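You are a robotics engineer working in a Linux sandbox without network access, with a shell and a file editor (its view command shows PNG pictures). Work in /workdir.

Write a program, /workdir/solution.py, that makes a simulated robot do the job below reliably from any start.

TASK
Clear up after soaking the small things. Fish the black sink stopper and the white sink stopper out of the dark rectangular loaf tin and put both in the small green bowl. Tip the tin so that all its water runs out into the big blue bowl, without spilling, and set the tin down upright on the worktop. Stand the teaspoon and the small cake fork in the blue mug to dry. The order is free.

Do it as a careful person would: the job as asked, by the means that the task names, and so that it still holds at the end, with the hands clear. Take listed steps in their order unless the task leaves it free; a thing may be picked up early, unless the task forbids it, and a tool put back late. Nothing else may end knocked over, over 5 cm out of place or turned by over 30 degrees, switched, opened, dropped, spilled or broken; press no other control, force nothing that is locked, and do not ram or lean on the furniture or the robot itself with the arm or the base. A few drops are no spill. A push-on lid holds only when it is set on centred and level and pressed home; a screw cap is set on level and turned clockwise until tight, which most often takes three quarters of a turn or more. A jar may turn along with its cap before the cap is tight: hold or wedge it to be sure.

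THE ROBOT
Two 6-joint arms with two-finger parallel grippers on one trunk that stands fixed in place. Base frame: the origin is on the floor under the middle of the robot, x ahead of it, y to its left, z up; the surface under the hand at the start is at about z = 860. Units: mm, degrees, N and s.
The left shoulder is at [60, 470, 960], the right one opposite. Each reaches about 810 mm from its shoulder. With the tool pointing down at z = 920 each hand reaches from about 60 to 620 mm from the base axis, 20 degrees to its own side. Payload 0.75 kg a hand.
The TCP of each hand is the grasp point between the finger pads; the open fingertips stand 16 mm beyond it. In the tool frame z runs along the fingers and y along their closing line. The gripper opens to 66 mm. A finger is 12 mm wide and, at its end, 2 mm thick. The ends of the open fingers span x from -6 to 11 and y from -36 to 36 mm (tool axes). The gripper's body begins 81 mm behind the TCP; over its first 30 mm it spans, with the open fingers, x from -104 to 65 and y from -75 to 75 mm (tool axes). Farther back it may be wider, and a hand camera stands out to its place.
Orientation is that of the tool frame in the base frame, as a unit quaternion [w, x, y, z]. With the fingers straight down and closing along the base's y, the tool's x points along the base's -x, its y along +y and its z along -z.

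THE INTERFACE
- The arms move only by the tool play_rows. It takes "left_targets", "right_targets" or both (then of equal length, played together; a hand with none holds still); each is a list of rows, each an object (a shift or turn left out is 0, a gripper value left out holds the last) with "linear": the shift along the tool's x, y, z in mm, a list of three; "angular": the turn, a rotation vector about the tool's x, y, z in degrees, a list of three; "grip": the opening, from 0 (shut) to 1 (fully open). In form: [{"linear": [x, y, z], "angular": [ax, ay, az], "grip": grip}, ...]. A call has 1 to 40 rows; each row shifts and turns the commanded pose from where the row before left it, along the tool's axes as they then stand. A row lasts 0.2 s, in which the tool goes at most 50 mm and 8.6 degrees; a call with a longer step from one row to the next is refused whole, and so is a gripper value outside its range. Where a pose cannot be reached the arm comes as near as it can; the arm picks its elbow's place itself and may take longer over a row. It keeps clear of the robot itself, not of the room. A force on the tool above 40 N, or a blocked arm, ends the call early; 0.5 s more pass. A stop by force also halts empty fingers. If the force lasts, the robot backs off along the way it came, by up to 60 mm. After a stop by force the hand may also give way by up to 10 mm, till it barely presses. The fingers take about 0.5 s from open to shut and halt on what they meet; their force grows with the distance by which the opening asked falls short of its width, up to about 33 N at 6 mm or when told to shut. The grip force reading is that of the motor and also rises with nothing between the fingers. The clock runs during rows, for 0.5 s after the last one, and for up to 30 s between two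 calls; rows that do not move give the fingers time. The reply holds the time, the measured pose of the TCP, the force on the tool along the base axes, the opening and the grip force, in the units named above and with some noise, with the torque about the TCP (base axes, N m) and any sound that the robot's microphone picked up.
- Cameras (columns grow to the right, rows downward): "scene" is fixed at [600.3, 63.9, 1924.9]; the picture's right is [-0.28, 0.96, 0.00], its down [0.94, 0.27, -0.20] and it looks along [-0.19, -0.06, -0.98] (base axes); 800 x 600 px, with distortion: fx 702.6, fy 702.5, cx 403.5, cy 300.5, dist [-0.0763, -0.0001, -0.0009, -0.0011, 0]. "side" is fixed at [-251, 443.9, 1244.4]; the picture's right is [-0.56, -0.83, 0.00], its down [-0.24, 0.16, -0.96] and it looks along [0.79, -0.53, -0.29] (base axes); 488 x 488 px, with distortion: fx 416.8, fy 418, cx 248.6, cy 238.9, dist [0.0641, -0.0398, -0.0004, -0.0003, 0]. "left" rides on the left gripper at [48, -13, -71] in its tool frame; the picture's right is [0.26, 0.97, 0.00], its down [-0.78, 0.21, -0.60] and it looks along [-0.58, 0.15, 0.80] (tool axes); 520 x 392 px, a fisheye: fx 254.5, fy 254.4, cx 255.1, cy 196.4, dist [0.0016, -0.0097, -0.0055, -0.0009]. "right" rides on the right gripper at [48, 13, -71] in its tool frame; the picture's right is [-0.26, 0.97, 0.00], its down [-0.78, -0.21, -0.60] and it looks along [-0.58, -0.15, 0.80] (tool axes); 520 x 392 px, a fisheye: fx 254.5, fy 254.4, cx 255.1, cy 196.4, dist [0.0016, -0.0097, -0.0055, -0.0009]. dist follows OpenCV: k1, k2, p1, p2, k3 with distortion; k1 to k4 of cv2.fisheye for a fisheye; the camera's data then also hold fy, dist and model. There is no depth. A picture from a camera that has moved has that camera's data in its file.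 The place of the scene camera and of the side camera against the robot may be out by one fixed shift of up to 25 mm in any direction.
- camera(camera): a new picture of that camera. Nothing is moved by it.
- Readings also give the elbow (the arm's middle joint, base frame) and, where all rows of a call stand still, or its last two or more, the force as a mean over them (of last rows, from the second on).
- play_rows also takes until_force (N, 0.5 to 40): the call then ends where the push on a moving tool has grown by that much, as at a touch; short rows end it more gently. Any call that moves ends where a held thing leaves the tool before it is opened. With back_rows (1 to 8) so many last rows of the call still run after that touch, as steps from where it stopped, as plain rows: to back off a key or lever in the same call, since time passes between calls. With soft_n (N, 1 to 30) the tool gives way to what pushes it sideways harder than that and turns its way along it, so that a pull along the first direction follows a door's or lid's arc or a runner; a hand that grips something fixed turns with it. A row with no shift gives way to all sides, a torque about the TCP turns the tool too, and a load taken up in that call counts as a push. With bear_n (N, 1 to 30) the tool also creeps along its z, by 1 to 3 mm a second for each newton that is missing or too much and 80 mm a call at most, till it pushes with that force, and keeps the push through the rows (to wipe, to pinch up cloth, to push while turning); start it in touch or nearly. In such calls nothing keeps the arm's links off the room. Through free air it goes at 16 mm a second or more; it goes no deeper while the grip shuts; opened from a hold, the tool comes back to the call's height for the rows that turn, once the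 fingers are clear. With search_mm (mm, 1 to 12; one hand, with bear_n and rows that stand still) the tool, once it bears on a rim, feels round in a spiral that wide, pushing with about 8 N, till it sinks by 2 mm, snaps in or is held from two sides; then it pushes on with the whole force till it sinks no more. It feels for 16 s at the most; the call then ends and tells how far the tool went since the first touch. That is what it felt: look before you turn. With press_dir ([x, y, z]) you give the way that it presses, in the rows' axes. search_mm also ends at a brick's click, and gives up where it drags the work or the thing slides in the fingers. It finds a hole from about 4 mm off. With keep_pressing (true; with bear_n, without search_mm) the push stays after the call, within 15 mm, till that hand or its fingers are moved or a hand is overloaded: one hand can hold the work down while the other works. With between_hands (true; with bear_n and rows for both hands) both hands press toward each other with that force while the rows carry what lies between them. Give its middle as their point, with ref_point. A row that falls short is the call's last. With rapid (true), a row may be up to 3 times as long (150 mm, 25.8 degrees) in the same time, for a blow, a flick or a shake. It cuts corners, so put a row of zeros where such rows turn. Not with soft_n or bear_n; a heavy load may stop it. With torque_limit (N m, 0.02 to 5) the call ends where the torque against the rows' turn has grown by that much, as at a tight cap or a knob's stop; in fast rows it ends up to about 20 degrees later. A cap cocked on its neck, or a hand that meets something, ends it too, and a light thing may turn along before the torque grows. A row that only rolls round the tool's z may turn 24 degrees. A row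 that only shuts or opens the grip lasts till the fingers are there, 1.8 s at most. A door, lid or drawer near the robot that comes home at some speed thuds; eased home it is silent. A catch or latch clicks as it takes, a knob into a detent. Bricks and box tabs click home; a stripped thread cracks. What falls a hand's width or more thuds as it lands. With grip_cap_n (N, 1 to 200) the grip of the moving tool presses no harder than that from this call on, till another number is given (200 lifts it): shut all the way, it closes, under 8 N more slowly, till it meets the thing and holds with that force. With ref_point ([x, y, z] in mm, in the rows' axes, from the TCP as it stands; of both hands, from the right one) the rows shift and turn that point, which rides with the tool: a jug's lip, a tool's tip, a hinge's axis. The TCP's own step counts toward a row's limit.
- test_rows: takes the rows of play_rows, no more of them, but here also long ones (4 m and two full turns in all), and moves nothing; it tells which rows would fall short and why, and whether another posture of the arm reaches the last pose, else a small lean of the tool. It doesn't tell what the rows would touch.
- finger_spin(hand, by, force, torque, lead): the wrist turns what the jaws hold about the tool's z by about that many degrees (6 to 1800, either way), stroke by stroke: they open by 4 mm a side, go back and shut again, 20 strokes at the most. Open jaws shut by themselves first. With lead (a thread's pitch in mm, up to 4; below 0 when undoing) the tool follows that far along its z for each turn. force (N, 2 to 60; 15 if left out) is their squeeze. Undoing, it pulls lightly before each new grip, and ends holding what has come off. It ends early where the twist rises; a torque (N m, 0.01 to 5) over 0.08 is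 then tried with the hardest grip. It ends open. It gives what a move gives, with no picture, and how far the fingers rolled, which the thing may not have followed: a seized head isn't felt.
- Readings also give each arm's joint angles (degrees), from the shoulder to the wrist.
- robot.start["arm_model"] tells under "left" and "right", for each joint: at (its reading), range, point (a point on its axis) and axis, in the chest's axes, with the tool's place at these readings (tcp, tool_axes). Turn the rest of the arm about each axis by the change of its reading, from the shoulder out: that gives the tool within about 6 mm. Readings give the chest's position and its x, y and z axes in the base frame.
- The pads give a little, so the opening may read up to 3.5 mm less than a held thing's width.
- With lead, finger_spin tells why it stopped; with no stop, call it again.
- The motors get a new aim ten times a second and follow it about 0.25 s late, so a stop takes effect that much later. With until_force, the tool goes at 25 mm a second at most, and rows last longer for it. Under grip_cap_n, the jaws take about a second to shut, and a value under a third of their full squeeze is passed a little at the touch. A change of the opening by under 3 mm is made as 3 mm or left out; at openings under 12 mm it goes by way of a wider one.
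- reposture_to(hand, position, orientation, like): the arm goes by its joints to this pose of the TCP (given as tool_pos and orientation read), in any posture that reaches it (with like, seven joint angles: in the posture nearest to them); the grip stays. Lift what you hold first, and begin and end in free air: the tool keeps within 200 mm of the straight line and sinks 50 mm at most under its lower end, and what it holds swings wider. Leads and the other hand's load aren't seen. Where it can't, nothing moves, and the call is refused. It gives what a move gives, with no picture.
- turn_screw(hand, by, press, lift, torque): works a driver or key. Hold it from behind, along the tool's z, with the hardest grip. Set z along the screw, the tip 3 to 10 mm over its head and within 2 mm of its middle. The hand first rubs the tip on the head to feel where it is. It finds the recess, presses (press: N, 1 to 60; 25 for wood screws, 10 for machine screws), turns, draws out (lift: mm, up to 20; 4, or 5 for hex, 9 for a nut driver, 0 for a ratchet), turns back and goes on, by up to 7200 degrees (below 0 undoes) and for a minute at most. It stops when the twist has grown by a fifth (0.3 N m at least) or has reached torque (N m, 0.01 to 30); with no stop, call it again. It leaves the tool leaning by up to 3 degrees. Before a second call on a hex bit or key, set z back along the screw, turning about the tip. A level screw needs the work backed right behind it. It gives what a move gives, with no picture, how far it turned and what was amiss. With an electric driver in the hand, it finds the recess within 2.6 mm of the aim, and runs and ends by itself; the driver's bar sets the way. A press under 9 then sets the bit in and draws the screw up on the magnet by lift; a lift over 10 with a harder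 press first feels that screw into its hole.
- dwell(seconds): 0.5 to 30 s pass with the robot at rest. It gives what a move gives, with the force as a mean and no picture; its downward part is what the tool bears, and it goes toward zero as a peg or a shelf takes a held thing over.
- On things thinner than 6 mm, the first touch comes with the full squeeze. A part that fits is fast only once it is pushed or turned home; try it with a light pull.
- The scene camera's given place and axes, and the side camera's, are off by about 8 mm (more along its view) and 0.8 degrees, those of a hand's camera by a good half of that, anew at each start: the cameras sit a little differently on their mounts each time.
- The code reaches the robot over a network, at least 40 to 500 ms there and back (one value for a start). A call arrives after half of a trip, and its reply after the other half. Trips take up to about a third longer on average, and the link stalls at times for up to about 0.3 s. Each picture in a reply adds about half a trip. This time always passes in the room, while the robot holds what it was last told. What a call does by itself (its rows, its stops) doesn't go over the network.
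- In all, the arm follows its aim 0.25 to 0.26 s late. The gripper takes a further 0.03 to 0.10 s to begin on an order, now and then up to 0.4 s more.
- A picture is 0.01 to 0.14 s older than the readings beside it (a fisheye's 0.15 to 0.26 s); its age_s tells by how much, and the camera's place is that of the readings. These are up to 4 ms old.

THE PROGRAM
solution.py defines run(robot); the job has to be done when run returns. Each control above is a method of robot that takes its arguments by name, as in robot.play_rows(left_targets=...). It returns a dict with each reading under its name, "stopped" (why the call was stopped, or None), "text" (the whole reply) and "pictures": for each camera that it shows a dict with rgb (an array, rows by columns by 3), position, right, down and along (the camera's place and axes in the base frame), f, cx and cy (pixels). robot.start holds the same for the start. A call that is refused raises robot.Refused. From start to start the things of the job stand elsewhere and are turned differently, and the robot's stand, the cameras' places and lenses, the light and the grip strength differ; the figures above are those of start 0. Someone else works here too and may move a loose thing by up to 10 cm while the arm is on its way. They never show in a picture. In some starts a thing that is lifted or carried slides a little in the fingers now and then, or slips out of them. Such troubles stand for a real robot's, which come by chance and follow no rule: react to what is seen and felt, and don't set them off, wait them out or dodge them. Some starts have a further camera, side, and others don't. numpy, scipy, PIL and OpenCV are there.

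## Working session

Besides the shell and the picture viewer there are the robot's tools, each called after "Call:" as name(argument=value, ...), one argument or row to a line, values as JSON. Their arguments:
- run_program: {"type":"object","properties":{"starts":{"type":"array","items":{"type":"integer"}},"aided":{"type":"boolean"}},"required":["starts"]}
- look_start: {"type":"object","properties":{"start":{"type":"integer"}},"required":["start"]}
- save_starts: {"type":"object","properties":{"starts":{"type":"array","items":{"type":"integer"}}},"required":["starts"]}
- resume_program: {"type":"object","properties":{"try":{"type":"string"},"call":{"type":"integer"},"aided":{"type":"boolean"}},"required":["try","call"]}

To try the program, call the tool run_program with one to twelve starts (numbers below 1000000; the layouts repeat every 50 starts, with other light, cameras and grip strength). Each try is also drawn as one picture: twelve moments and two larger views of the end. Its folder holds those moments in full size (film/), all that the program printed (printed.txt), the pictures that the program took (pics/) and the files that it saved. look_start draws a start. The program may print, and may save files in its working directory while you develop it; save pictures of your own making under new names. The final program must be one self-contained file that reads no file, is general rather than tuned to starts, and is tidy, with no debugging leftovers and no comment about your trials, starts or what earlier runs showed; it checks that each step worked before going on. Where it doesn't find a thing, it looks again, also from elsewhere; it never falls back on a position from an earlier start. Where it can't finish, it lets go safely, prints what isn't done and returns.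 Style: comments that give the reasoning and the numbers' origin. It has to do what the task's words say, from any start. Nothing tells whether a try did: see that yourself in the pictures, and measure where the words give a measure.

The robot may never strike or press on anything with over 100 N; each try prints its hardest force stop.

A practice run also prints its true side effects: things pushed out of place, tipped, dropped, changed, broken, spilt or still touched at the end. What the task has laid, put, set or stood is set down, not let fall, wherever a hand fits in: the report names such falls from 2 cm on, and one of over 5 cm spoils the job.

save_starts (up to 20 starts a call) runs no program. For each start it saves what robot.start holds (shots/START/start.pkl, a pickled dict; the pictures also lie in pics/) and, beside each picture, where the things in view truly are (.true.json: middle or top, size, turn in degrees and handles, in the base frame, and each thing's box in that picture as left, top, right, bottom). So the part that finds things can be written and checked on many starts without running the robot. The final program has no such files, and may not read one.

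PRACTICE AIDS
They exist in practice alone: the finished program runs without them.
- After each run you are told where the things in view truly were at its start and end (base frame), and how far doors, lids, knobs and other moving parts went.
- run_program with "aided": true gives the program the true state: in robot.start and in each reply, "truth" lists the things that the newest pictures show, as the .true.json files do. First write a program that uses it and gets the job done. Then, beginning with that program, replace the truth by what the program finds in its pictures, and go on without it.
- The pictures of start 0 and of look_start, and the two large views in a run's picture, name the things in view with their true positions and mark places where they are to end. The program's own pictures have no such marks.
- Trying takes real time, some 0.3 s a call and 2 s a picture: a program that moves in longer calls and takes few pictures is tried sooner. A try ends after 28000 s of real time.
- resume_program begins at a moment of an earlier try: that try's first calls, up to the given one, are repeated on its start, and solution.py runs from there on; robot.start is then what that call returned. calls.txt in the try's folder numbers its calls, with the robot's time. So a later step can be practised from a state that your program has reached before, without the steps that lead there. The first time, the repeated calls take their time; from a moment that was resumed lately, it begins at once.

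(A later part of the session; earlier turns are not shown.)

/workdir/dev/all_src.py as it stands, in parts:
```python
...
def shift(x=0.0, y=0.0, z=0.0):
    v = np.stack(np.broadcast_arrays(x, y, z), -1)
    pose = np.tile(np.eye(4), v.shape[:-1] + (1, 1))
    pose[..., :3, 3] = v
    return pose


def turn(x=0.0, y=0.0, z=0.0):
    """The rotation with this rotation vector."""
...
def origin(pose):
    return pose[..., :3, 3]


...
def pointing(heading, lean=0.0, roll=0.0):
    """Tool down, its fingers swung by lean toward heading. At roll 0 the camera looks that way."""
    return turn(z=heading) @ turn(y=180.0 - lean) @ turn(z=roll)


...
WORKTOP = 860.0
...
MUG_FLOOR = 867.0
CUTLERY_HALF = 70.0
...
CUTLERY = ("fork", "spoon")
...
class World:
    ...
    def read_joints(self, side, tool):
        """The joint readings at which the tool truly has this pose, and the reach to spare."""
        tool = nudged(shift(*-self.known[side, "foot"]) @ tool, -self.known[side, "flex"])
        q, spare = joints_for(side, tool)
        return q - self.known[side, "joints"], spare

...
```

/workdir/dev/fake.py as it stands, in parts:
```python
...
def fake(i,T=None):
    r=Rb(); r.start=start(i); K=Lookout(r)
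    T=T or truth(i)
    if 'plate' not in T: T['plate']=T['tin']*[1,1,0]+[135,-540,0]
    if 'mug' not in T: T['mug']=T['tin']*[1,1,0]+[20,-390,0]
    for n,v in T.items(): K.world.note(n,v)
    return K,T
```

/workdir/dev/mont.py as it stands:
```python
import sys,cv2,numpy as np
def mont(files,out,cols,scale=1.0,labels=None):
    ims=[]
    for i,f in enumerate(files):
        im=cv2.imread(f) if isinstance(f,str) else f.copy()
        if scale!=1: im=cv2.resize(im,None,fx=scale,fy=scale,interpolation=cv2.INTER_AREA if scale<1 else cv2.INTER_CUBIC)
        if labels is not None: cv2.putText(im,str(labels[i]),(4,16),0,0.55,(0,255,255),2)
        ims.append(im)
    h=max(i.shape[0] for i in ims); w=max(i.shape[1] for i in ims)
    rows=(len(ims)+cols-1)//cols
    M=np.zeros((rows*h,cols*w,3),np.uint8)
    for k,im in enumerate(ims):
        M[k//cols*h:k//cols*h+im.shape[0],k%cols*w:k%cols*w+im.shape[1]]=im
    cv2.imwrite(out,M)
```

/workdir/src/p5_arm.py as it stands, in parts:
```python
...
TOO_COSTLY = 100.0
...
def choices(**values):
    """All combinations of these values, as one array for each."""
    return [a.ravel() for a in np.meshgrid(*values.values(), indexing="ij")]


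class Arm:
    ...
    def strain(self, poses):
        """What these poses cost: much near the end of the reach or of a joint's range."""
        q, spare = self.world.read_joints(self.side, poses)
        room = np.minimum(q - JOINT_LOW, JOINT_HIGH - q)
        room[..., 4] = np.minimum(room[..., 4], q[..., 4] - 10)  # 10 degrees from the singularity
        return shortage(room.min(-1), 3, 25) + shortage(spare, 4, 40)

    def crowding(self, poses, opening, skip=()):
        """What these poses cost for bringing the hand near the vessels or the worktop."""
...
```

```bash
cd /workdir; cat src/p5_arm.py src/p6_looking.py
```

```text
# ---------------------------------------------------------------------------------------------
# Moving an arm. Poses are true poses in the room; the World turns them into the arm's own terms.
# ---------------------------------------------------------------------------------------------

FULL_OPENING = 66.0
TOO_COSTLY = 100.0


class Setback(Exception):
    """A step did not work out; it may be tried again."""


def between(first, last, shares):
    change = difference(last, first)
    return np.array([nudged(first, change * share) for share in shares])


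def shortage(margin, least, ample):
    """A cost: 0 for an ample margin, rising to 1 at the least one, and TOO_COSTLY below that."""
    return np.clip((ample - margin) / (ample - least), 0, None)**2 + TOO_COSTLY * (margin < least)


def choices(**values):
    """All combinations of these values, as one array for each."""
    return [a.ravel() for a in np.meshgrid(*values.values(), indexing="ij")]


class Arm:
    def __init__(self, robot, world, side):
        self.robot, self.world, self.side = robot, world, side
        self.take(robot.start)
        self.command = self.reading  # the pose that the next row starts from
        self.trim = np.zeros(6)  # what is added to the aims to make up for sag and friction
        self.load = None  # points on the outline of what is held, in the tool frame

    def take(self, reply):
        self.reply = reply
        self.reading = read_pose(reply, self.side)
        self.q = joints_for(self.side, self.reading)[0]
        self.opening = reply[self.side + "_grip_width"]
        self.world.arm_moved(self.side, self.q)

    @property
    def tool(self):
        return self.world.true_tool(self.side, self.q)

    def play(self, aims, opening=None, rest=0, **options):
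        """Run through these poses (in the arm's own terms), one a row, and rest for some rows."""
        aims = list(aims)
        aims += [aims[-1] if aims else self.command] * rest
        for first in range(0, len(aims), 40):
            rows, before = [], self.command
            for aim in aims[first:first + 40]:
                step = inverse(before) @ aim
                rows.append({"linear": origin(step).tolist(), "angular": rotation_vector(step).tolist()})
                before = aim
            if opening is not None:
                rows[0]["grip"] = opening / FULL_OPENING
            reply = self.robot.play_rows(**{self.side + "_targets": rows}, **options)
            self.take(reply)
            self.command = before
            if reply["stopped"]:  # the next row then starts from the measured pose
                self.command, self.trim = self.reading, np.zeros(6)
                raise Setback(f"the {self.side} arm stopped: {reply['stopped']}")
            lag = difference(self.reading, self.command)
            if length(lag[:3]) > 50 or length(lag[3:]) > 10:  # twice the sag under the full tin
                raise Setback(f"the {self.side} arm doesn't follow")

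    def follow(self, joints, speed, spin, **options):
        """Run along finely spaced joint angles at up to speed mm/s and spin degrees/s."""
        joints = np.clip(joints, JOINT_LOW, JOINT_HIGH)
        path = np.array([nudged(pose, self.trim) for pose in forward(self.side, joints)])
        lead = difference(self.command, path[0])  # a changed trim is blended in on the way
        path = np.array([nudged(p, lead * s) for p, s in zip(path, np.linspace(1, 0, len(path)))])
        steps = np.array([difference(b, a) for a, b in zip(path, path[1:])])
        times = np.r_[0, np.cumsum(np.maximum(length(steps[:, :3]) / speed, length(steps[:, 3:]) / spin) + 1e-6)]
        # Rows last 0.2 s. The first and last three are shorter, for a soft start and stop.
        count = int(np.ceil(times[-1] / 0.2)) + 3
        pace = np.minimum(np.minimum(np.arange(count), np.arange(count)[::-1]) + 0.7, 3.7)
        at = np.interp(np.cumsum(pace) / pace.sum() * times[-1], times, np.arange(len(path)))
        index = np.minimum(at.astype(int), len(steps) - 1)
        self.play([nudged(path[i], steps[i] * (a - i)) for i, a in zip(index, at)], **options)

    def aimed(self):
        """The joint readings that the arm was last meant to reach."""
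        return joints_for(self.side, nudged(self.command, -self.trim))[0]

    def swing(self, pose, speed=200.0, spin=38.0, **options):
        """Go to a pose by turning each joint evenly."""
        goal = self.world.read_joints(self.side, pose)[0]
        self.trim = np.zeros(6)
        self.follow(np.linspace(self.aimed(), goal, 30), speed, spin, **options)

    def glide(self, poses, speed=100.0, spin=25.0, **options):
        """Go in straight lines through one pose or several."""
        poses = [self.world.true_tool(self.side, self.aimed()), *np.reshape(poses, (-1, 4, 4))]
        path = [between(a, b, np.linspace(0, 1, 9)) for a, b in zip(poses, poses[1:])]
        joints, spare = self.world.read_joints(self.side, np.concatenate(path))
        if spare[1:].min() < -5 or np.abs(np.diff(joints, axis=0)).max() > 60:
            raise Setback(f"the {self.side} arm can't go that way")
        self.follow(joints, speed, spin, **options)

    def retrim(self):
        """Aim beyond by as much as the tool now trails. That stays alike while it goes one way."""
        self.trim = difference(self.command, self.reading)

    def close_in(self, pose, stages, speed=60.0):
        """Come down on a pose along the tool's axis, trimming anew at these distances from it."""
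        for distance in (*stages, 0):
            self.retrim()
            self.glide(pose @ shift(z=-distance), speed=min(speed, 25 + 2 * distance))

    def strain(self, poses):
        """What these poses cost: much near the end of the reach or of a joint's range."""
        q, spare = self.world.read_joints(self.side, poses)
        room = np.minimum(q - JOINT_LOW, JOINT_HIGH - q)
        room[..., 4] = np.minimum(room[..., 4], q[..., 4] - 10)  # 10 degrees from the singularity
        return shortage(room.min(-1), 3, 25) + shortage(spare, 4, 40)

    def crowding(self, poses, opening, skip=()):
        """What these poses cost for bringing the hand near the vessels or the worktop."""
        fingers, body = hand_balls(opening)
        near = self.world.gaps(apply(poses, fingers[:, :3]), skip) - fingers[:, 3]
        centres = apply(poses, body[:, :3])
        # Low clutter that isn't looked for stands up to 20 mm above the worktop.
        far = np.minimum(self.world.gaps(centres), centres[..., 2] - WORKTOP - 20) - body[:, 3]
        return shortage(near.min(-1), 0, 12) + shortage(far.min(-1), 0, 30)

    def grip(self, opening, **options):
        self.play([], opening=opening, rest=2, **options)

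    def picture(self):
        picture = Picture(self.robot.camera(camera=self.side)["pictures"][self.side])
        lens = self.world.lens(self.side)
        for line in both_fingers(FINGER_COVER, self.opening):
            picture.hide(picture.project(lens, edge(line, 6)[:, 0]))
        if self.load is not None:
            picture.hide(cv2.convexHull(picture.project(lens, self.load).astype(np.float32)))
        return picture


# ---------------------------------------------------------------------------------------------
# Finding things
# ---------------------------------------------------------------------------------------------

REACHED = ((200.0, -620.0), (780.0, 620.0))  # the corners of the worktop that the hands can reach


class Lookout:
    def __init__(self, robot):
        self.robot = robot
        self.world = World(robot.start)
        self.arms = {side: Arm(robot, self.world, side) for side in SHOULDER}
        self.away = set()  # things that no longer lie where their outline would be seen

    def calibrate(self, arm):
        """Hold the fingers up before the bright wall, to see where the camera sits on the hand."""
        for heading, lean in ((10, 65), (25, 75), (-10, 55), (0, 85)):
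            arm.swing(shift(*SHOULDER[arm.side]) @ turn(z=heading) @ shift(320, 0, 250)
                      @ pointing(0, lean), rest=1, opening=FULL_OPENING)
            picture = Picture(self.robot.camera(camera=arm.side)["pictures"][arm.side])
            share = self.world.fit_mount(arm.side, picture, arm.opening)

            if share > 0.9:
                return

    def park(self, arm):
        """Out to the arm's own side, in front of the worktop and out of the scene camera's way."""
        heading = -25 * MIRROR[arm.side]
        arm.swing(shift(*SHOULDER[arm.side]) @ turn(z=heading) @ shift(210, 0, 190) @ pointing(0))

    def survey(self):
        """Find everything in a picture of the scene camera."""
        picture = Picture(self.robot.camera(camera="scene")["pictures"]["scene"])
        camera = self.world.camera("scene", picture)
        found = {}
        for name in OUTLINE:
            if name in self.away:
                continue
            matches = picture.search(camera, name, *REACHED)
            if name in CUTLERY:
                matches = matches[self.world.gaps(np.c_[matches[:, 1:3], [900.0] * len(matches)]) > 0]
            found[name] = matches
            if name not in CUTLERY and len(matches):
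                self.world.note(name, matches[0, 1:])
        names = [n for n in CUTLERY if n in found]
        pairs = [p for p in itertools.product(*[found[n] for n in names])
                 if len(p) < 2 or length(p[0][1:3] - p[1][1:3]) > 20]
        for name, match in zip(names, max(pairs, key=lambda p: sum(m[0] for m in p))):
            self.world.note(name, match[1:])
        return self.world.fit_things("scene", picture, list(found), rough=False)

    def viewpoint(self, arm, name, grasp):
        """A pose like `grasp`, well above the vessels, from which the camera sees all of a thing."""
        thing = apply(self.world[name], OUTLINE[name][:, 0])
        middle = thing.mean(0)
        ahead, aside, back, tip = choices(ahead=np.arange(-90, 91, 30), aside=[-40, 0, 40],
                                          back=[140, 180, 220], tip=[-30, -15, 0, 15, 30])
        poses = moved_to(grasp, middle) @ turn(y=tip) @ shift(ahead, aside, -back)
        x, y, z = np.moveaxis(apply(inverse(poses @ self.world.lens(arm.side)), thing), -1, 0)
        # The camera's view is clear from 42 to 12 degrees above its axis, and between the fingers.
        up, sideways = np.degrees(np.arctan2(-y, z)), np.degrees(np.arctan2(np.abs(x), z))
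        hidden = (up > 40) | (sideways > 40) | ((up < 14) & (sideways > 14)) | (up < -20)
        cost = (arm.strain(poses) + 6 * hidden.mean(-1) + (tip / 60)**2
                + (length(origin(poses) - origin(grasp @ shift(z=-140))) / 150)**2
                + TOO_COSTLY * (origin(poses)[:, 2] < 1010))
        return poses[np.argmin(cost)]

    def look(self, arm, target=None):
        """Take a picture from the hand. Tell how far the target is from where it was expected."""
        world, picture = self.world, arm.picture()
        marks = [name for name in world.things() if name != target and name not in self.away]
        world.fit_things(arm.side, picture, marks)
        if target is None:
            return None
        before = world.known[target]
        matches = picture.search(world.camera(arm.side, picture), target, before[:2] - 120,
                                 before[:2] + 120, pull=0.0005)
        # A thing that is half covered matches badly, but its edges can still bear out its place.
        world.note(target, matches[0, 1:] if len(matches) and matches[0, 0] > 0.7 else before)
        if not world.fit_things(arm.side, picture, [target], rough=False):
            raise Setback(f"the {target} isn't where it was")
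        off = world.known[target] - before

        return length(off[:2]) + abs(off[2])
```

```bash
cd /workdir; cat src/p7_stoppers.py src/p8_tin.py; cat dev/build.sh dev/dbg.py dev/lib.py dev/fake.py dev/e3.py dev/calls.py
```

```text
# ---------------------------------------------------------------------------------------------
# The stoppers
# ---------------------------------------------------------------------------------------------

KNOB_OPENING = 40.0  # 12 mm to spare on either side of a knob


def plan_stopper(arm, name, spot):
    """The poses that take a stopper by its knob and set it down on `spot`, level as it stood."""
    world, shoulder = arm.world, SHOULDER[arm.side]
    knob = origin(world[name]) + [0, 0, KNOB_TOP - 10]
    lean, swerve = choices(lean=np.arange(0, 31, 5.0), swerve=np.arange(-90, 91, 15.0))
    # The knob's middle lies 10 mm beyond the TCP, where the fingertips are, and they are 3 mm
    # off the tool's axis. So the tips stay 4 mm above the disc.
    hold = pointing(0, lean) @ shift(-3, 0, -10)
    grasp = shift(*knob) @ turn(z=bearing(knob - shoulder) + swerve) @ hold
    cost = (arm.strain(grasp) + arm.strain(grasp @ shift(z=-140)) + arm.crowding(grasp, KNOB_OPENING)
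            + (lean / 40)**2 + (swerve / 150)**2)
    options = []
    for swerve in np.arange(-45, 46, 15.0):
        release = shift(*spot) @ shift(z=knob[2] - TIN_FLOOR) @ turn(z=bearing(spot - shoulder) + swerve) @ hold
        total = (cost + arm.strain(release) + arm.strain(release @ shift(z=-140))
                 + arm.crowding(release, 30) + (swerve / 150)**2)
        best = np.argmin(total)
        options.append((total[best], grasp[best], release[best]))
    return min(options, key=lambda option: option[0])


def move_stopper(lookout, name, way):
    world, arm = lookout.world, lookout.arms["left"]

    def spot():
        bowl = origin(world["small bowl"])
        across = apply(turn(z=90), unit(bowl - SHOULDER[arm.side] * [1, 1, 0])[None])[0]
        return bowl + way * 22 * across + [0, 0, SMALL_BOWL_FLOOR + 6]

    cost, grasp, release = plan_stopper(arm, name, spot())
    arm.swing(grasp @ shift(z=-140), rest=1, opening=FULL_OPENING)
    lookout.look(arm, name)
    cost, grasp, release = plan_stopper(arm, name, spot())
    arm.glide(grasp @ shift(z=-50), rest=1, opening=KNOB_OPENING)
    lookout.look(arm, name)
    cost, grasp, release = plan_stopper(arm, name, spot())
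    arm.close_in(grasp, [12])
    arm.grip(0)
    lookout.away.add(name)
    arm.load = apply(inverse(arm.tool) @ world[name], OUTLINE[name][:, 0])
    arm.glide(grasp @ shift(z=-140))
    arm.swing(release @ shift(z=-140), rest=1)
    lookout.look(arm, "small bowl")
    cost, grasp, release = plan_stopper(arm, name, spot())
    arm.glide(release @ shift(z=-50))
    arm.close_in(release, [12])
    arm.grip(30)
    arm.load = None
    arm.glide(release @ shift(z=-140))


# ---------------------------------------------------------------------------------------------
# The tin
# ---------------------------------------------------------------------------------------------

WALL_OPENING = 40.0
# The walls slope by 10 degrees and the flange stands out beyond them. At this lean the outer
# finger meets the flange and, 35 mm lower, the wall, so that the tin can't sag in the grip.
WALL_LEAN, WALL_DEPTH = 16.0, 35.0
CARRY_HEIGHT = 985.0  # of the tin's lowest point: 25 mm above the big bowl
# Water that stands 25 mm deep reaches a corner's rim at 20 degrees, and since the walls slope
# the last of it has left at 80.
FIRST_TILT, LAST_TILT = 14.0, 102.0
TIN_CORNERS = np.array([(sx * x, sy * y, z) for sx in (1, -1) for sy in (1, -1)
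                        for x, y, z in ((*TIN_HALF, TIN_TOP), (*(TIN_HALF - 16), WORKTOP))])


def wall_grips():
    """Tool poses, in the tin's frame, on the middle of a long wall; and what they cost."""
    wall, roll, slant = choices(wall=[0, 180], roll=[0, 180], slant=[-24, -12, 0, 12, 24])
    grips = (turn(z=wall) @ shift(0, TIN_HALF[1] - 4, TIN_TOP) @ turn(x=-WALL_LEAN)
             @ shift(z=-WALL_DEPTH) @ pointing(0, slant, roll) @ shift(-3, 0, -16))
    return grips, (slant / 40)**2


def tipped(tilt, downhill, heading, swerve, spot):
    """The tin's pose when it is tipped toward its corner in the direction `downhill`.

    That corner's lip stays over `spot`, short of it by the 25 mm that the stream carries. It
    points to `heading` at first, and swerves on the way.
    """
    way = np.stack([np.cos(np.radians(downhill)), np.sin(np.radians(downhill))], -1)
    lip = np.sign(way) * (TIN_HALF - 17.6) + 14 * way
    pose = (turn(z=heading + swerve * (tilt - FIRST_TILT) / (LAST_TILT - FIRST_TILT)) @ shift(-25)
            @ turn(y=tilt) @ turn(z=-downhill) @ shift(-lip[..., 0], -lip[..., 1], -TIN_TOP))
    lowest = apply(pose, TIN_CORNERS)[..., 2].min(-1)
    return shift(spot[..., 0], spot[..., 1], CARRY_HEIGHT - lowest) @ pose


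def plan_pour(arm, grip, start):
    """The cheapest way to pour with this grip from the tin's pose `start`: cost, tilt -> tool."""
    bowl = origin(arm.world["big bowl"])
    downhill, twist, swerve, nearer = choices(
        downhill=[a + b for a in (0, 180) for b in (-50, -30, 30, 50)],
        twist=np.arange(-75, 76, 15.0), swerve=[-60, -30, 0, 30, 60], nearer=[0, 20, 40])
    heading = bearing(start[:2, 0]) + twist + downhill
    spot = bowl + nearer[:, None] * unit(SHOULDER[arm.side] * [1, 1, 0] - bowl)
    tilts = np.array([FIRST_TILT, 30, 50, 75, LAST_TILT])[:, None]
    tools = tipped(tilts, downhill, heading, swerve, spot) @ grip
    joints = arm.world.read_joints(arm.side, np.concatenate([0 * tools[:1] + start @ grip, tools]))[0]
    travel = np.abs(np.diff(joints, axis=0)).max(-1)
    cost = (arm.strain(tools).max(0) + (travel.sum(0) / 250)**2 + TOO_COSTLY * (travel.max(0) > 120)
            + 0.6 * (nearer / 40)**2 + (swerve / 120)**2)
    best = np.argsort(cost)[:40]
    cost = cost[best] + arm.crowding(tools[:, best], 5, skip=["tin"]).max(0)
    i = best[np.argmin(cost)]
    arm.note = (downhill[i], twist[i], swerve[i], nearer[i])
    return cost.min(), lambda tilt: tipped(tilt, downhill[i], heading[i], swerve[i], spot[i]) @ grip


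def plan_tin(arm):
    """The grip, in the tin's frame, from which the tin is best lifted and poured."""
    tin = arm.world["tin"]
    lifted = shift(z=CARRY_HEIGHT - WORKTOP) @ tin
    grips, cost = wall_grips()
    cost = (cost + arm.strain(tin @ grips) + arm.strain(lifted @ grips)
            + arm.crowding(tin @ grips, WALL_OPENING, skip=["tin"]))
    for i in np.flatnonzero(cost < TOO_COSTLY):
        cost[i] += plan_pour(arm, grips[i], lifted)[0]
    arm.note2 = np.argmin(cost)
    return cost.min(), grips[np.argmin(cost)]


def empty_tin(lookout):
    world, arm = lookout.world, lookout.arms["left"]
    cost, grip = plan_tin(arm)
    grasp = world["tin"] @ grip
    arm.swing(lookout.viewpoint(arm, "tin", grasp), rest=1, opening=FULL_OPENING)
    lookout.look(arm, "tin")
    grasp = world["tin"] @ grip
    arm.glide(grasp @ shift(z=-75), rest=1, opening=WALL_OPENING)
    lookout.look(arm, "tin")
    grasp = world["tin"] @ grip
    arm.close_in(grasp, [45, 12])
    show(arm, 'grasp', grasp)
    arm.grip(0)
    show(arm, 'shut'); truth(lookout.robot, 'left', 'loaf')
    lookout.away.add("tin")
    aside = shift(*(12 * unit(origin(world["tin"]) - origin(world["big bowl"]))))
    arm.glide([shift(z=30) @ grasp, aside @ shift(z=80) @ grasp], speed=50)
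    arm.retrim()
    lifted = aside @ shift(z=CARRY_HEIGHT - WORKTOP) @ grasp
    arm.glide(lifted, speed=50)
    show(arm, 'lifted', lifted); truth(lookout.robot, 'scene', 'loaf')
    cost, pour = plan_pour(arm, grip, lifted @ inverse(grip))
    print(cost, arm.note, arm.note2)
    arm.retrim()
    arm.glide(pour(FIRST_TILT), speed=60, spin=12)
    show(arm, 'first', pour(FIRST_TILT)); truth(lookout.robot, 'scene', 'loaf')
    for first, last, spin in ((FIRST_TILT, 26, 6), (26, 40, 5), (40, 58, 6), (58, 80, 10), (80, LAST_TILT, 14)):
        arm.retrim()
        arm.glide(pour(np.linspace(first, last, 4)[1:]), speed=60, spin=spin)
        show(arm, 'tilt %d' % last, pour(last)); truth(lookout.robot, 'side', 'loaf')
        print('   want', origin(pour(last) @ inverse(grip) @ shift(z=895)))
    arm.play([], rest=15)
    truth(lookout.robot, 'scene', 'loaf')
    arm.glide(pour(np.linspace(LAST_TILT, FIRST_TILT, 9)[1:]), speed=120, spin=30)
    show(arm, 'back', pour(FIRST_TILT))
    arm.retrim()
    arm.glide(lifted)
    truth(lookout.robot, 'scene', 'loaf')
    arm.retrim()
    arm.glide(aside @ shift(z=50) @ grasp, speed=60)
    arm.retrim()
    arm.glide(aside @ shift(z=20) @ grasp, speed=40)
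    show(arm, 'near', aside @ shift(z=20) @ grasp); truth(lookout.robot, 'left', 'loaf')
    arm.retrim()
    arm.glide(aside @ shift(z=-6) @ grasp, speed=20)
    show(arm, 'down', aside @ grasp); truth(lookout.robot, 'left', 'loaf')
    arm.grip(WALL_OPENING)
    show(arm, 'open', aside @ grasp)
    arm.glide(aside @ grasp @ shift(z=-110))
    truth(lookout.robot, 'left', 'loaf')


#!/bin/bash
# build.sh extra.py : library parts 1..N plus an experiment
cd /workdir; cat src/p[0-9]*.py ${1:+dev/dbg.py dev/$1} > solution.py; [ -n "$1" ] && echo "run=recorded(run)" >> solution.py; python -m py_compile solution.py && wc -l solution.py
np.set_printoptions(precision=1, suppress=True, linewidth=200)
def show(a,tag='',aim=None):
    r=a.reply; h=a.side
    print('%-8s'%tag,'t%.0f'%r['t'],'p',origin(a.tool),'lag',difference(a.reading,a.command),'' if aim is None else 'miss %s'%difference(a.tool,aim),'F',r[h+'_contact_force'],'M',r[h+'_moment'],'w',a.opening,r[h+'_grasp_force'],*[l for l in r['text'].split('\n') if not l.startswith(('t:','left','right','chest'))])
def truth(robot,cam,name):
    r=robot.camera(camera=cam)
    for t in r.get('truth') or []:
        if name in t['name']: print('   T',*[v for k,v in t.items() if k not in('box','size','handles','name')])
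import pickle as _pickle
class Recorder:
    def __init__(s,robot): s.robot=robot; s.start=robot.start; s.Refused=robot.Refused; s.log=[('start',{},robot.start)]
    def __getattr__(s,name):
        def call(**kw):
            r=getattr(s.robot,name)(**kw); s.log.append((name,kw,r)); return r
        return call
def recorded(fn):
    def run(robot):
        if type(robot).__name__=='Replay': return fn(robot)
        r=Recorder(robot)
        try: return fn(r)
        finally: _pickle.dump(r.log,open('rec.pkl','wb'))
    return run
import glob,sys
src=''.join(open(f).read() for f in sorted(glob.glob('/workdir/src/p[0-9]*.py')))
exec(compile(src,'src','exec'))
open('/workdir/dev/all_src.py','w').write(src)
from common import truth as _truth,start
from mont import mont
import pickle
np.set_printoptions(precision=1, suppress=True, linewidth=200)
def tdict(things):
    T={}; st=sorted([t for t in things if t['name']=='sink stopper'],key=lambda t:t['centre'][0])
    for t in things:
        n={'serving bowl':'big bowl','cereal bowl':'small bowl','blue mug':'mug','loaf tin':'tin','teaspoon':'spoon','cake fork':'fork','side plate':'plate'}.get(t['name'])
        if n: T[n]=np.r_[t.get('centre',t.get('top'))[:2],t['yaw']-90*(n=='fork') if n in PERIOD else 0]
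    if len(st)==2:
        for n,t in zip(STOPPERS,st): T[n]=np.r_[t['centre'][:2],0]
    return T
def truth(i): return tdict(_truth(i).values())
from lib import *
class Rb: pass
def fake(i,T=None):
    r=Rb(); r.start=start(i); K=Lookout(r)
    T=T or truth(i)
    if 'plate' not in T: T['plate']=T['tin']*[1,1,0]+[135,-540,0]
    if 'mug' not in T: T['mug']=T['tin']*[1,1,0]+[20,-390,0]
    for n,v in T.items(): K.world.note(n,v)
    return K,T
def run(robot):
    K=Lookout(robot); W=K.world; a=K.arms['left']
    for arm in K.arms.values(): K.calibrate(arm); K.park(arm)
    K.survey()
    move_stopper(K,'black stopper',1); move_stopper(K,'white stopper',-1)
    empty_tin(K); K.park(a)
from lib import *
run=glob.glob(f'/workdir/runs/{sys.argv[1]}*')[-1]; L=pickle.load(open(run+'/rec.pkl','rb')); a,b=int(sys.argv[2]),int(sys.argv[3]); name=sys.argv[4] if len(sys.argv)>4 else '###'
cmd={s:read_pose(L[0][2],s) for s in SHOULDER}
for i,(n,k,r) in enumerate(L):
    t=[(t['centre'],t['yaw'],t['tilt']) for t in (r.get('truth') or []) if name in t['name'] and 'centre' in t]
    if n!='play_rows':
        if a<=i<=b: print(i,n,k,*t)
        continue
    for s in SHOULDER:
        if s+'_targets' not in k: continue
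        for row in k[s+'_targets']: cmd[s]=cmd[s]@shift(*row.get('linear',[0,0,0]))@turn(*row.get('angular',[0,0,0]))
        R=read_pose(r,s)
        if a<=i<=b: print(i,s[0],'t%.0f'%r['t'],'n',len(k[s+'_targets']),origin(R),'lag',difference(R,cmd[s]),'q',joints_for(s,R)[0].round(),'w',r[s+'_grip_width'],'F',np.round(r[s+'_contact_force']),*t,r['stopped'] or '')
        if r['stopped']: cmd[s]=R
```

View /workdir/start0/pics/000_scene.png

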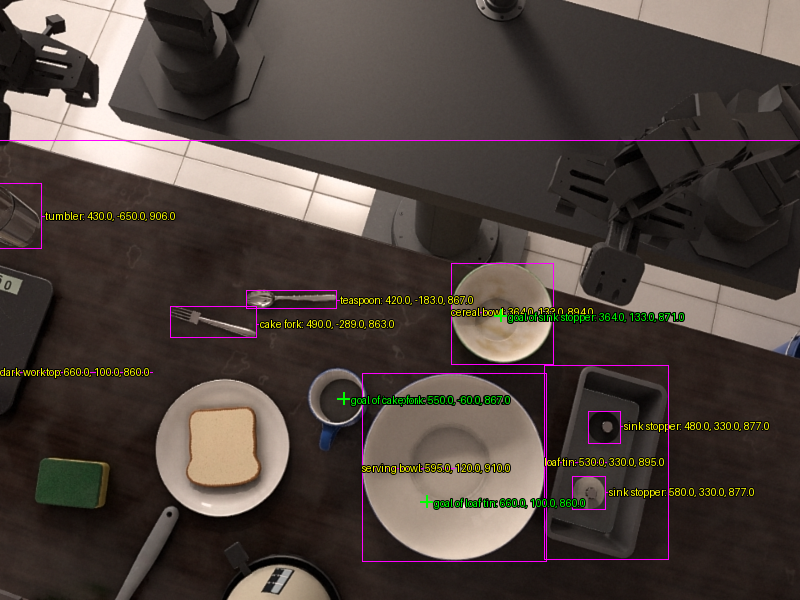

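```bash
cd /workdir/dev; cat e4.py; python calls.py 014_start3 140 158; cat vp.py replay.py common.py; head -c 3000 truth.txt
```

```text
def tin_truth(robot):
    for cam in ('scene','side'):
        t=[t for t in robot.camera(camera=cam)['truth'] if t['name']=='loaf tin']
        if t: return t[0]
def trial(K,lean,depth,downhill):
    global WALL_LEAN,WALL_DEPTH
    WALL_LEAN,WALL_DEPTH=lean,depth
    world,arm,robot=K.world,K.arms['left'],K.robot
    grip=wall_grips()[0][3]; K.away.discard('tin')
    grasp=world['tin']@grip
    arm.swing(K.viewpoint(arm,'tin',grasp),rest=1,opening=66); K.look(arm,'tin'); grasp=world['tin']@grip
    arm.glide(grasp@shift(z=-75),rest=1,opening=40); arm.close_in(grasp,[45,12]); arm.grip(0); K.away.add('tin')
    def rep():
        t=tin_truth(robot); P=arm.tool@inverse(grip); return '%+.0f'%(t['tilt']-np.degrees(np.arccos(P[2,2])))
    out=['w',arm.opening,rep()]
    arm.glide(shift(z=80)@grasp,speed=50); arm.retrim(); lifted=shift(z=135)@grasp; arm.glide(lifted,speed=50); out+=['up',rep()]
    spot=origin(world['big bowl'])+[-20,20,0]; f=lambda t:shift(z=10)@tipped(t,np.array(downhill),downhill-10,20,spot)@grip
    arm.glide(f(14),speed=80)
    for a,b in ((14,60),(60,85),(85,105)):
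        arm.retrim(); arm.glide(f(np.linspace(a,b,4)[1:]),spin=12); out+=[b,rep()]; arm.play([],rest=15); out+=[rep()]
    arm.glide(f(np.linspace(105,14,9)[1:]),spin=30); arm.retrim(); arm.glide(lifted); out+=['back',rep()]
    arm.retrim(); arm.glide(shift(z=40)@grasp,speed=60); arm.retrim(); arm.glide(shift(z=-6)@grasp,speed=25); arm.grip(40); arm.glide(grasp@shift(z=-110))
    print(lean,depth,downhill,*out)
def run(robot):
    K=Lookout(robot); W=K.world; a=K.arms['left']
    for arm in K.arms.values(): K.calibrate(arm); K.park(arm)
    K.survey()
    move_stopper(K,'black stopper',1); move_stopper(K,'white stopper',-1)
    for v in [(14,50,30),(14,50,30),(14,50,30),(10,35,30),(10,35,30),(22,22,30),(22,22,30),(12,22,30),(12,22,30),(13,43,30),(13,43,30)]: trial(K,*v)
140 l t336 n 12 [ 541.   383.  1049.5] lag [  2.4  -0.5 -24.9  -0.1   3.5  -0.2] q [ 6. 16. 72. 11. 79.  9.] w 4.3 F [ -1.  -2. -12.] 
141 camera {'camera': 'scene'}
142 l t341 n 19 [ 434.1  162.2 1093.2] lag [ 1.5  2.7 -2.7  0.6  0.4  0.2] q [33. 20. 58. 16. 93. 27.] w 4.3 F [-20.  13. -16.] 
143 l t347 n 24 [ 462.7  153.9 1105.3] lag [ 2.1 -0.6 -3.9  0.8  0.9  0.4] q [ 20.  53.  15.  65. 120.  60.] w 4.3 F [-10.   3.  -4.] 
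144 camera {'camera': 'scene'}
145 l t351 n 15 [ 463.   154.  1105.9] lag [ 2.4 -0.5 -3.3  0.8  0.8  0.4] q [ 20.  54.  11.  66. 121.  62.] w 4.3 F [-6.  1. -3.] 
146 camera {'camera': 'scene'}
147 l t356 n 14 [ 490.5  173.5 1110.5] lag [ 0.2 -0.4 -5.7  1.4  0.9 -0.2] q [ 15.  60.  15.  88. 117.  71.] w 4.3 F [-9.  3. -2.] 
148 camera {'camera': 'scene'}
149 l t360 n 15 [ 490.8  173.7 1110.8] lag [ 0.5 -0.2 -5.4  1.2  0.8 -0.2] q [ 15.  61.  13.  89. 117.  72.] w 4.3 F [-7.  2. -1.] 
150 camera {'camera': 'scene'}
151 l t364 n 12 [ 529.1  188.1 1097.2] lag [  6.6  -3.6 -25.4   1.5   2.7  -0.2] q [ 12.  62.  26. 104. 112.  71.] w 4.3 F [21. -4. -7.] 
152 camera {'camera': 'scene'}
153 l t368 n 15 [ 529.2  188.1 1098.3] lag [  6.7  -3.6 -24.3   1.6   2.7  -0.2] q [ 12.  62.  26. 104. 112.  71.] w 4.3 F [16. -3. -8.] 
154 camera {'camera': 'scene'}
155 l t373 n 19 [ 456.8  143.1 1065.2] lag [ 26.9 -16.  -11.3   7.1  10.4  -2.1] q [ 32.  45.  21.  21. 118.  34.] w 4.3 F [ -6.   5. -17.] 
import sys,glob,cv2,numpy as np
from mont import mont
run=glob.glob(f'/workdir/runs/{sys.argv[1]}*')[-1]; F=sorted(glob.glob(run+'/pics/*.png')+glob.glob(run+'/pics/*.jpg'))
F=[f for f in F if not f.split('/')[-1].startswith('000')]
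if len(sys.argv)<3: print([(i,f.split('/')[-1][:-4]) for i,f in enumerate(F)]); sys.exit()
idx=eval(sys.argv[2]); cols=int(sys.argv[3]) if len(sys.argv)>3 else 4; sc=float(sys.argv[4]) if len(sys.argv)>4 else .8
ims=[]
for i in idx:
    im=(255*(cv2.imread(F[i])/255.)**0.7).astype('uint8'); s=sc*min(520/im.shape[1],392/im.shape[0])
    ims.append(cv2.resize(im,None,fx=s,fy=s,interpolation=cv2.INTER_AREA if s<1 else cv2.INTER_CUBIC))
mont(ims,'/workdir/dev/z.png',cols,1,[F[i].split('/')[-1][:-4] for i in idx])
import sys,glob,pickle
class End(Exception): pass
class Replay:
    replay=True
    class Refused(Exception): pass
    def __init__(s,run,stop=10**9):
        s.log=pickle.load(open(glob.glob(f'/workdir/runs/{run}*')[-1]+'/rec.pkl','rb')); s.start=s.log[0][2]; s.i=0; s.stop=stop
    def __getattr__(s,name):
        def call(**kw):
            s.i+=1
            if s.i>=len(s.log) or s.i>s.stop: raise End('end')
            n,k,r=s.log[s.i]
            if n!=name or k.get('camera')!=kw.get('camera'): raise End(f'diverged at {s.i}: {n} vs {name}')
            return r
        return call
def load():
    g={}; exec(compile(open('/workdir/solution.py').read(),'/workdir/solution.py','exec'),g); return g
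def replay(run,stop=10**9,g=None):
    g=g or load()
    try: g['run'](Replay(run,stop))
    except Exception as e:
        print('ended:',type(e).__name__,e); tb=e.__traceback__; fr={}
        while tb: fr[tb.tb_frame.f_code.co_name]=tb.tb_frame.f_locals; tb=tb.tb_next
        return g,fr
    return g,None
import json,glob,pickle,numpy as np
def truth(i):
    T={}
    for f in sorted(glob.glob(f'/workdir/shots/{i}/pics/*.true.json')):
        for t in json.load(open(f))['things']:
            T[(t['name'],tuple(t.get('centre',t.get('top',[]))))]=t
    return T
def start(i): return pickle.load(open(f'/workdir/shots/{i}/start.pkl','rb'))
0
    blue mug (550.0, -60.0, 867.0) [51.0, 51.0] 0.0 None 
    cake fork (490.0, -289.0, 863.0) [20.0, 6.0, 138.0] 0.0 89 
    cereal bowl (364.0, 133.0, 894.0) [150.0, 148.0, 68.0] 78.0 0 
    dark worktop (660.0, 100.0, 860.0) [1440.0, 680.0] -90.0 None 
    loaf tin (530.0, 330.0, 895.0) [250.0, 130.0, 70.0] 0.0 0 
    serving bowl (595.0, 120.0, 910.0) [250.0, 246.0, 100.0] -90.0 0 
    sink stopper (480.0, 330.0, 877.0) [48.0, 48.0, 26.0] -90.0 0 
    sink stopper (580.0, 330.0, 877.0) [48.0, 48.0, 26.0] -90.0 0 
    teaspoon (420.0, -183.0, 867.0) [140.0, 29.0, 14.0] -72.0 0 [[414.0, -165.0, 867.0]]
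1
    blue mug (550.0, -60.0, 867.0) [51.0, 51.0] 0.0 None 
    cake fork (490.0, -289.0, 863.0) [20.0, 6.0, 138.0] 0.0 89 
    cereal bowl (360.0, 137.0, 894.0) [150.0, 148.0, 68.0] 113.0 0 
    dark worktop (660.0, 100.0, 860.0) [1440.0, 680.0] -90.0 None 
```

```bash
cd /workdir/dev; cat > m.py <<'E'
import sys,cv2,numpy as np
from mont import mont
idx=eval(sys.argv[1]); ims=[]
for i in idx:
    im=cv2.imread(f'/workdir/shots/{i}/pics/000_scene.png'); im=(255*(im/255.)**0.65).astype('uint8')
    ims.append(cv2.resize(im[130:],None,fx=.48,fy=.48,interpolation=cv2.INTER_AREA))
mont(ims,'/workdir/dev/z.png',4,1,[str(i) for i in idx])
E
ls ../shots | wc -l; ls ../shots/3/pics; python m.py "range(2,22)"
```

```text
40
000_left.json
000_left.png
000_left.true.json
000_right.json
000_right.png
000_right.true.json
000_scene.json
000_scene.png
000_scene.true.json
000_side.json
000_side.png
000_side.true.json
```

View /workdir/dev/z.png

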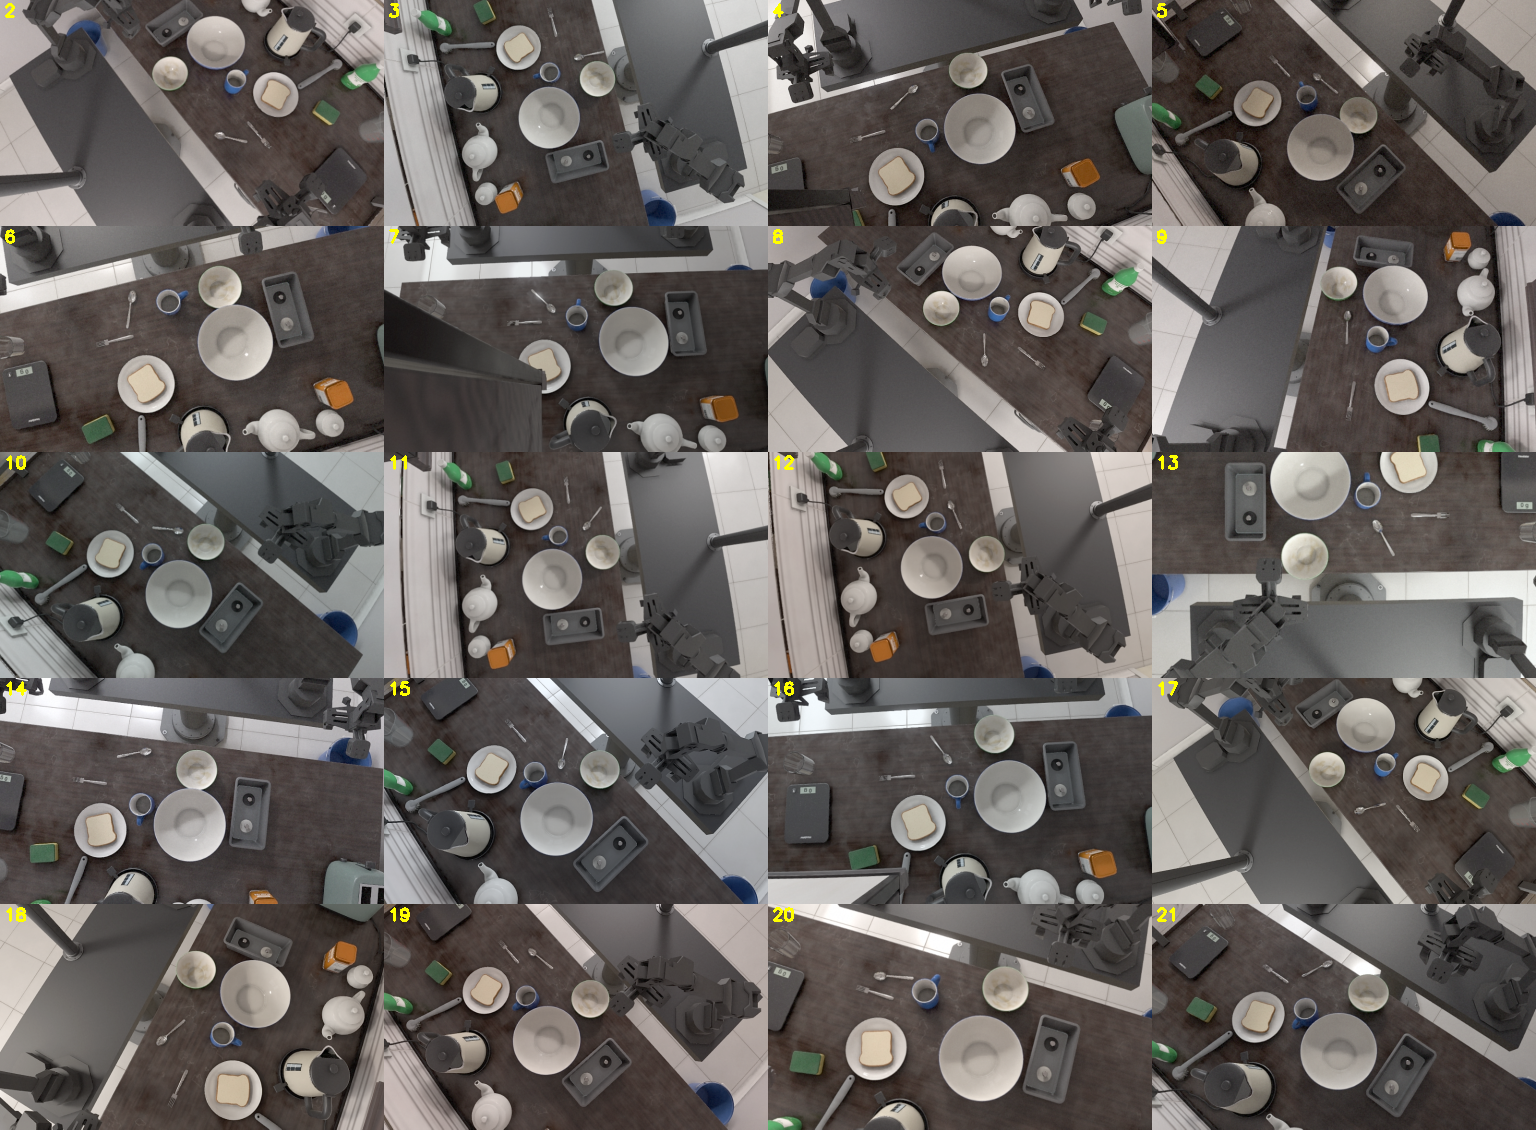

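```bash
cd /workdir; cat > src/p9_cutlery.py <<'E'
# ---------------------------------------------------------------------------------------------
# The cutlery
# ---------------------------------------------------------------------------------------------

HANDLE_OPENING = 30.0  # 9 mm to spare on either side of a handle
# A piece is held this far from its middle: standing in the mug, that is 25 mm above the rim.
HANDLE_SPOT = -42.0


def handle_grips():
    """Tool poses in a piece's frame, with the fingertips on the worktop; and their leans."""
    lean, roll = choices(lean=np.arange(0, 36, 5.0), roll=[0, 180])
    grips = pointing(0, lean, roll) @ shift(-3, 0, -16)
    # A fingertip is 10 mm wide, so a lean lowers its rear corner.
    return shift(HANDLE_SPOT, 0, WORKTOP + 5 * np.sin(np.radians(lean))) @ grips, lean


def plan_standing(arm, grip, tip_height):
    """The cheapest tool pose that stands a piece, held in this grip, head down in the mug."""
    mug = origin(arm.world["mug"])
    facing, tilt = choices(facing=np.arange(0, 360, 10.0), tilt=[5, 10, 15, 20, 25])
    # The piece's top leans away from the hand, so that it falls clear of the fingers.
    piece = (shift(*mug) @ turn(z=facing) @ shift(0.6 * tilt, 0, tip_height) @ turn(y=90 - tilt)
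             @ shift(-CUTLERY_HALF, 0, -WORKTOP - 5))
    tools = piece @ grip
    cost = (arm.strain(tools) + arm.strain(shift(z=120) @ tools) + arm.crowding(tools, HANDLE_OPENING)
            + ((tilt - 15) / 20)**2)
    best = np.argmin(cost)
    arm.note = (facing[best], tilt[best])
    return cost[best], tools[best]


def plan_cutlery(arm, name):
    grips, lean = handle_grips()
    grasps = arm.world[name] @ grips
    cost = (arm.strain(grasps) + arm.strain(shift(z=150) @ grasps) + arm.crowding(grasps, HANDLE_OPENING)
            + (lean / 50)**2)
    for i in np.flatnonzero(cost < TOO_COSTLY):
        cost[i] += plan_standing(arm, grips[i], MUG_FLOOR + 8)[0]
    arm.note2 = (lean[np.argmin(cost)], np.argmin(cost) % 2)
    return cost.min(), grips[np.argmin(cost)]


E
cd dev; cat > t8.py <<'E'
from fake import *
import time
for i in eval(sys.argv[1]):
    K,T=fake(i); out=[]
    for n in CUTLERY:
        if n not in T: continue
        for s in ('right','left'):
            a=K.arms[s]; t=time.time(); c,g=plan_cutlery(a,n)
            if c>=100: continue
            c2,tool=plan_standing(a,g,875)
            out.append('%s %s %.1f(%.1f) lean%d r%d f%d t%d q%s|'%(n,s[0],c,c2,*a.note2,*a.note,K.world.read_joints(s,tool)[0].round().astype(int)[3:]))
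    print(i,*out)
E
python t8.py "range(40)"
```

```text
0 fork r 0.0(0.0) lean0 r0 f180 t15 q[-89  51 -72]| spoon r 0.0(0.0) lean0 r0 f180 t15 q[-89  51 -72]|
1 fork r 0.0(0.0) lean0 r0 f180 t15 q[-89  51 -72]| spoon r 0.0(0.0) lean0 r0 f180 t15 q[-89  51 -72]|
2 fork r 0.0(0.0) lean0 r0 f170 t15 q[-87  58 -69]| spoon r 0.0(0.0) lean0 r0 f170 t15 q[-87  58 -69]|
3 fork r 0.0(0.0) lean10 r0 f250 t15 q[76 37 88]| spoon r 0.2(0.0) lean20 r1 f240 t15 q[ 44  31 -55]|
4 fork r 0.0(0.0) lean0 r0 f170 t15 q[-98  56 -53]| spoon r 0.0(0.0) lean0 r0 f170 t15 q[-98  56 -53]|
5 fork r 0.1(0.0) lean0 r0 f170 t15 q[-89  57 -67]| spoon r 1.2(0.0) lean0 r0 f170 t15 q[-89  57 -67]|
6 fork r 0.1(0.0) lean0 r0 f170 t15 q[-79  76 -70]| spoon r 0.0(0.0) lean0 r0 f170 t15 q[-79  76 -70]|
7 fork r 0.1(0.0) lean0 r0 f200 t15 q[-108   36  -57]| spoon r 0.0(0.0) lean5 r0 f260 t15 q[87 43 74]|
8 fork r 0.0(0.0) lean0 r0 f180 t15 q[-89  51 -72]| spoon r 1.5(0.2) lean0 r1 f250 t10 q[ 108   44 -123]|
9 fork r 0.0(0.0) lean0 r0 f200 t15 q[-104   36  -62]| spoon r 0.8(0.0) lean20 r0 f200 t15 q[ -50   37 -115]|
10 fork r 0.0(0.0) lean10 r0 f250 t15 q[76 37 88]| spoon r 0.2(0.0) lean15 r1 f190 t15 q[-62  38  78]|
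11 fork r 0.0(0.0) lean10 r0 f250 t15 q[79 41 82]| spoon r 0.0(0.0) lean10 r0 f250 t15 q[79 41 82]|
12 fork r 0.0(0.0) lean0 r0 f180 t15 q[-89  51 -72]|
13 fork r 0.1(0.0) lean0 r0 f190 t15 q[-90  42 -76]| spoon r 0.0(0.0) lean0 r0 f190 t15 q[-90  42 -76]|
14 fork r 0.1(0.0) lean0 r0 f170 t15 q[-85  55 -76]| spoon r 0.0(0.0) lean0 r0 f170 t15 q[-85  55 -76]|
15 fork r 0.1(0.0) lean0 r0 f190 t15 q[-90  42 -76]| spoon r 0.1(0.0) lean5 r0 f190 t15 q[-79  41 -86]|
16 fork r 0.0(0.0) lean0 r0 f180 t15 q[-89  51 -72]| spoon r 0.0(0.0) lean0 r0 f180 t15 q[-89  51 -72]|
17 fork r 0.0(0.0) lean0 r0 f170 t15 q[-83  66 -71]| spoon r 0.0(0.0) lean0 r0 f170 t15 q[-83  66 -71]|
18 fork r 0.0(0.0) lean0 r0 f170 t15 q[-83  66 -71]| spoon r 0.1(0.1) lean5 r1 f170 t15 q[-77  64 103]|
19 fork r 0.0(0.0) lean0 r0 f180 t15 q[-89  51 -72]| spoon r 0.0(0.0) lean0 r0 f180 t15 q[-89  51 -72]|
20 fork r 0.0(0.0) lean0 r0 f170 t15 q[-86  67 -60]| spoon r 0.9(0.0) lean0 r0 f170 t15 q[-86  67 -60]|
21 fork r 0.0(0.0) lean0 r0 f190 t15 q[-108   38  -56]| spoon r 0.0(0.0) lean0 r0 f190 t15 q[-108   38  -56]|
22
23 fork r 0.0(0.0) lean5 r0 f240 t15 q[103  42  55]| spoon r 0.0(0.0) lean5 r0 f240 t15 q[103  42  55]|
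24 fork r 0.0(0.0) lean0 r0 f180 t15 q[-89  51 -72]| spoon r 0.1(0.1) lean5 r1 f250 t15 q[  87   38 -102]|
25 fork r 0.0(0.0) lean10 r0 f260 t15 q[78 45 81]| spoon r 0.1(0.1) lean5 r1 f270 t15 q[  80   58 -104]|
26 fork r 0.0(0.0) lean0 r0 f170 t15 q[-83  66 -71]| spoon r 0.0(0.0) lean0 r0 f170 t15 q[-83  66 -71]|
27 fork r 0.2(0.2) lean0 r1 f240 t10 q[ 102   33 -111]| spoon r 0.3(0.2) lean0 r1 f240 t10 q[ 102   33 -111]|
28 fork r 0.0(0.0) lean0 r0 f180 t15 q[-89  51 -72]| spoon r 0.0(0.0) lean0 r0 f180 t15 q[-89  51 -72]|
29 fork r 0.0(0.0) lean0 r0 f170 t15 q[-80  75 -69]| spoon r 0.8(0.0) lean30 r1 f200 t15 q[-39  46  60]|
30 spoon r 0.6(0.5) lean15 r0 f200 t5 q[-78  26 -93]|
31 fork r 0.0(0.0) lean0 r0 f180 t15 q[-89  51 -72]|
32 fork r 0.0(0.0) lean0 r0 f180 t15 q[-89  51 -72]| spoon r 0.0(0.0) lean0 r0 f180 t15 q[-89  51 -72]|
33 fork r 0.0(0.0) lean0 r0 f170 t15 q[-91  64 -54]| spoon r 0.8(0.0) lean0 r0 f170 t15 q[-91  64 -54]|
34 fork r 0.0(0.0) lean0 r0 f200 t15 q[-104   36  -62]| spoon r 0.5(0.0) lean0 r0 f200 t15 q[-104   36  -62]| spoon l 0.3(0.1) lean20 r0 f160 t10 q[ -61   36 -104]|
35 fork r 0.0(0.0) lean0 r0 f180 t15 q[-89  51 -72]| spoon r 0.0(0.0) lean0 r0 f180 t15 q[-89  51 -72]|
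36 spoon r 0.6(0.3) lean0 r1 f250 t5 q[ 107   42 -117]|
37 fork r 0.2(0.1) lean0 r0 f240 t20 q[89 33 78]| spoon r 0.0(0.0) lean5 r0 f240 t15 q[89 33 77]|
38 fork r 0.0(0.0) lean0 r0 f180 t15 q[-89  51 -72]| spoon r 0.0(0.0) lean0 r0 f180 t15 q[-89  51 -72]|
39 fork r 0.0(0.0) lean0 r0 f180 t15 q[-89  51 -72]|
```

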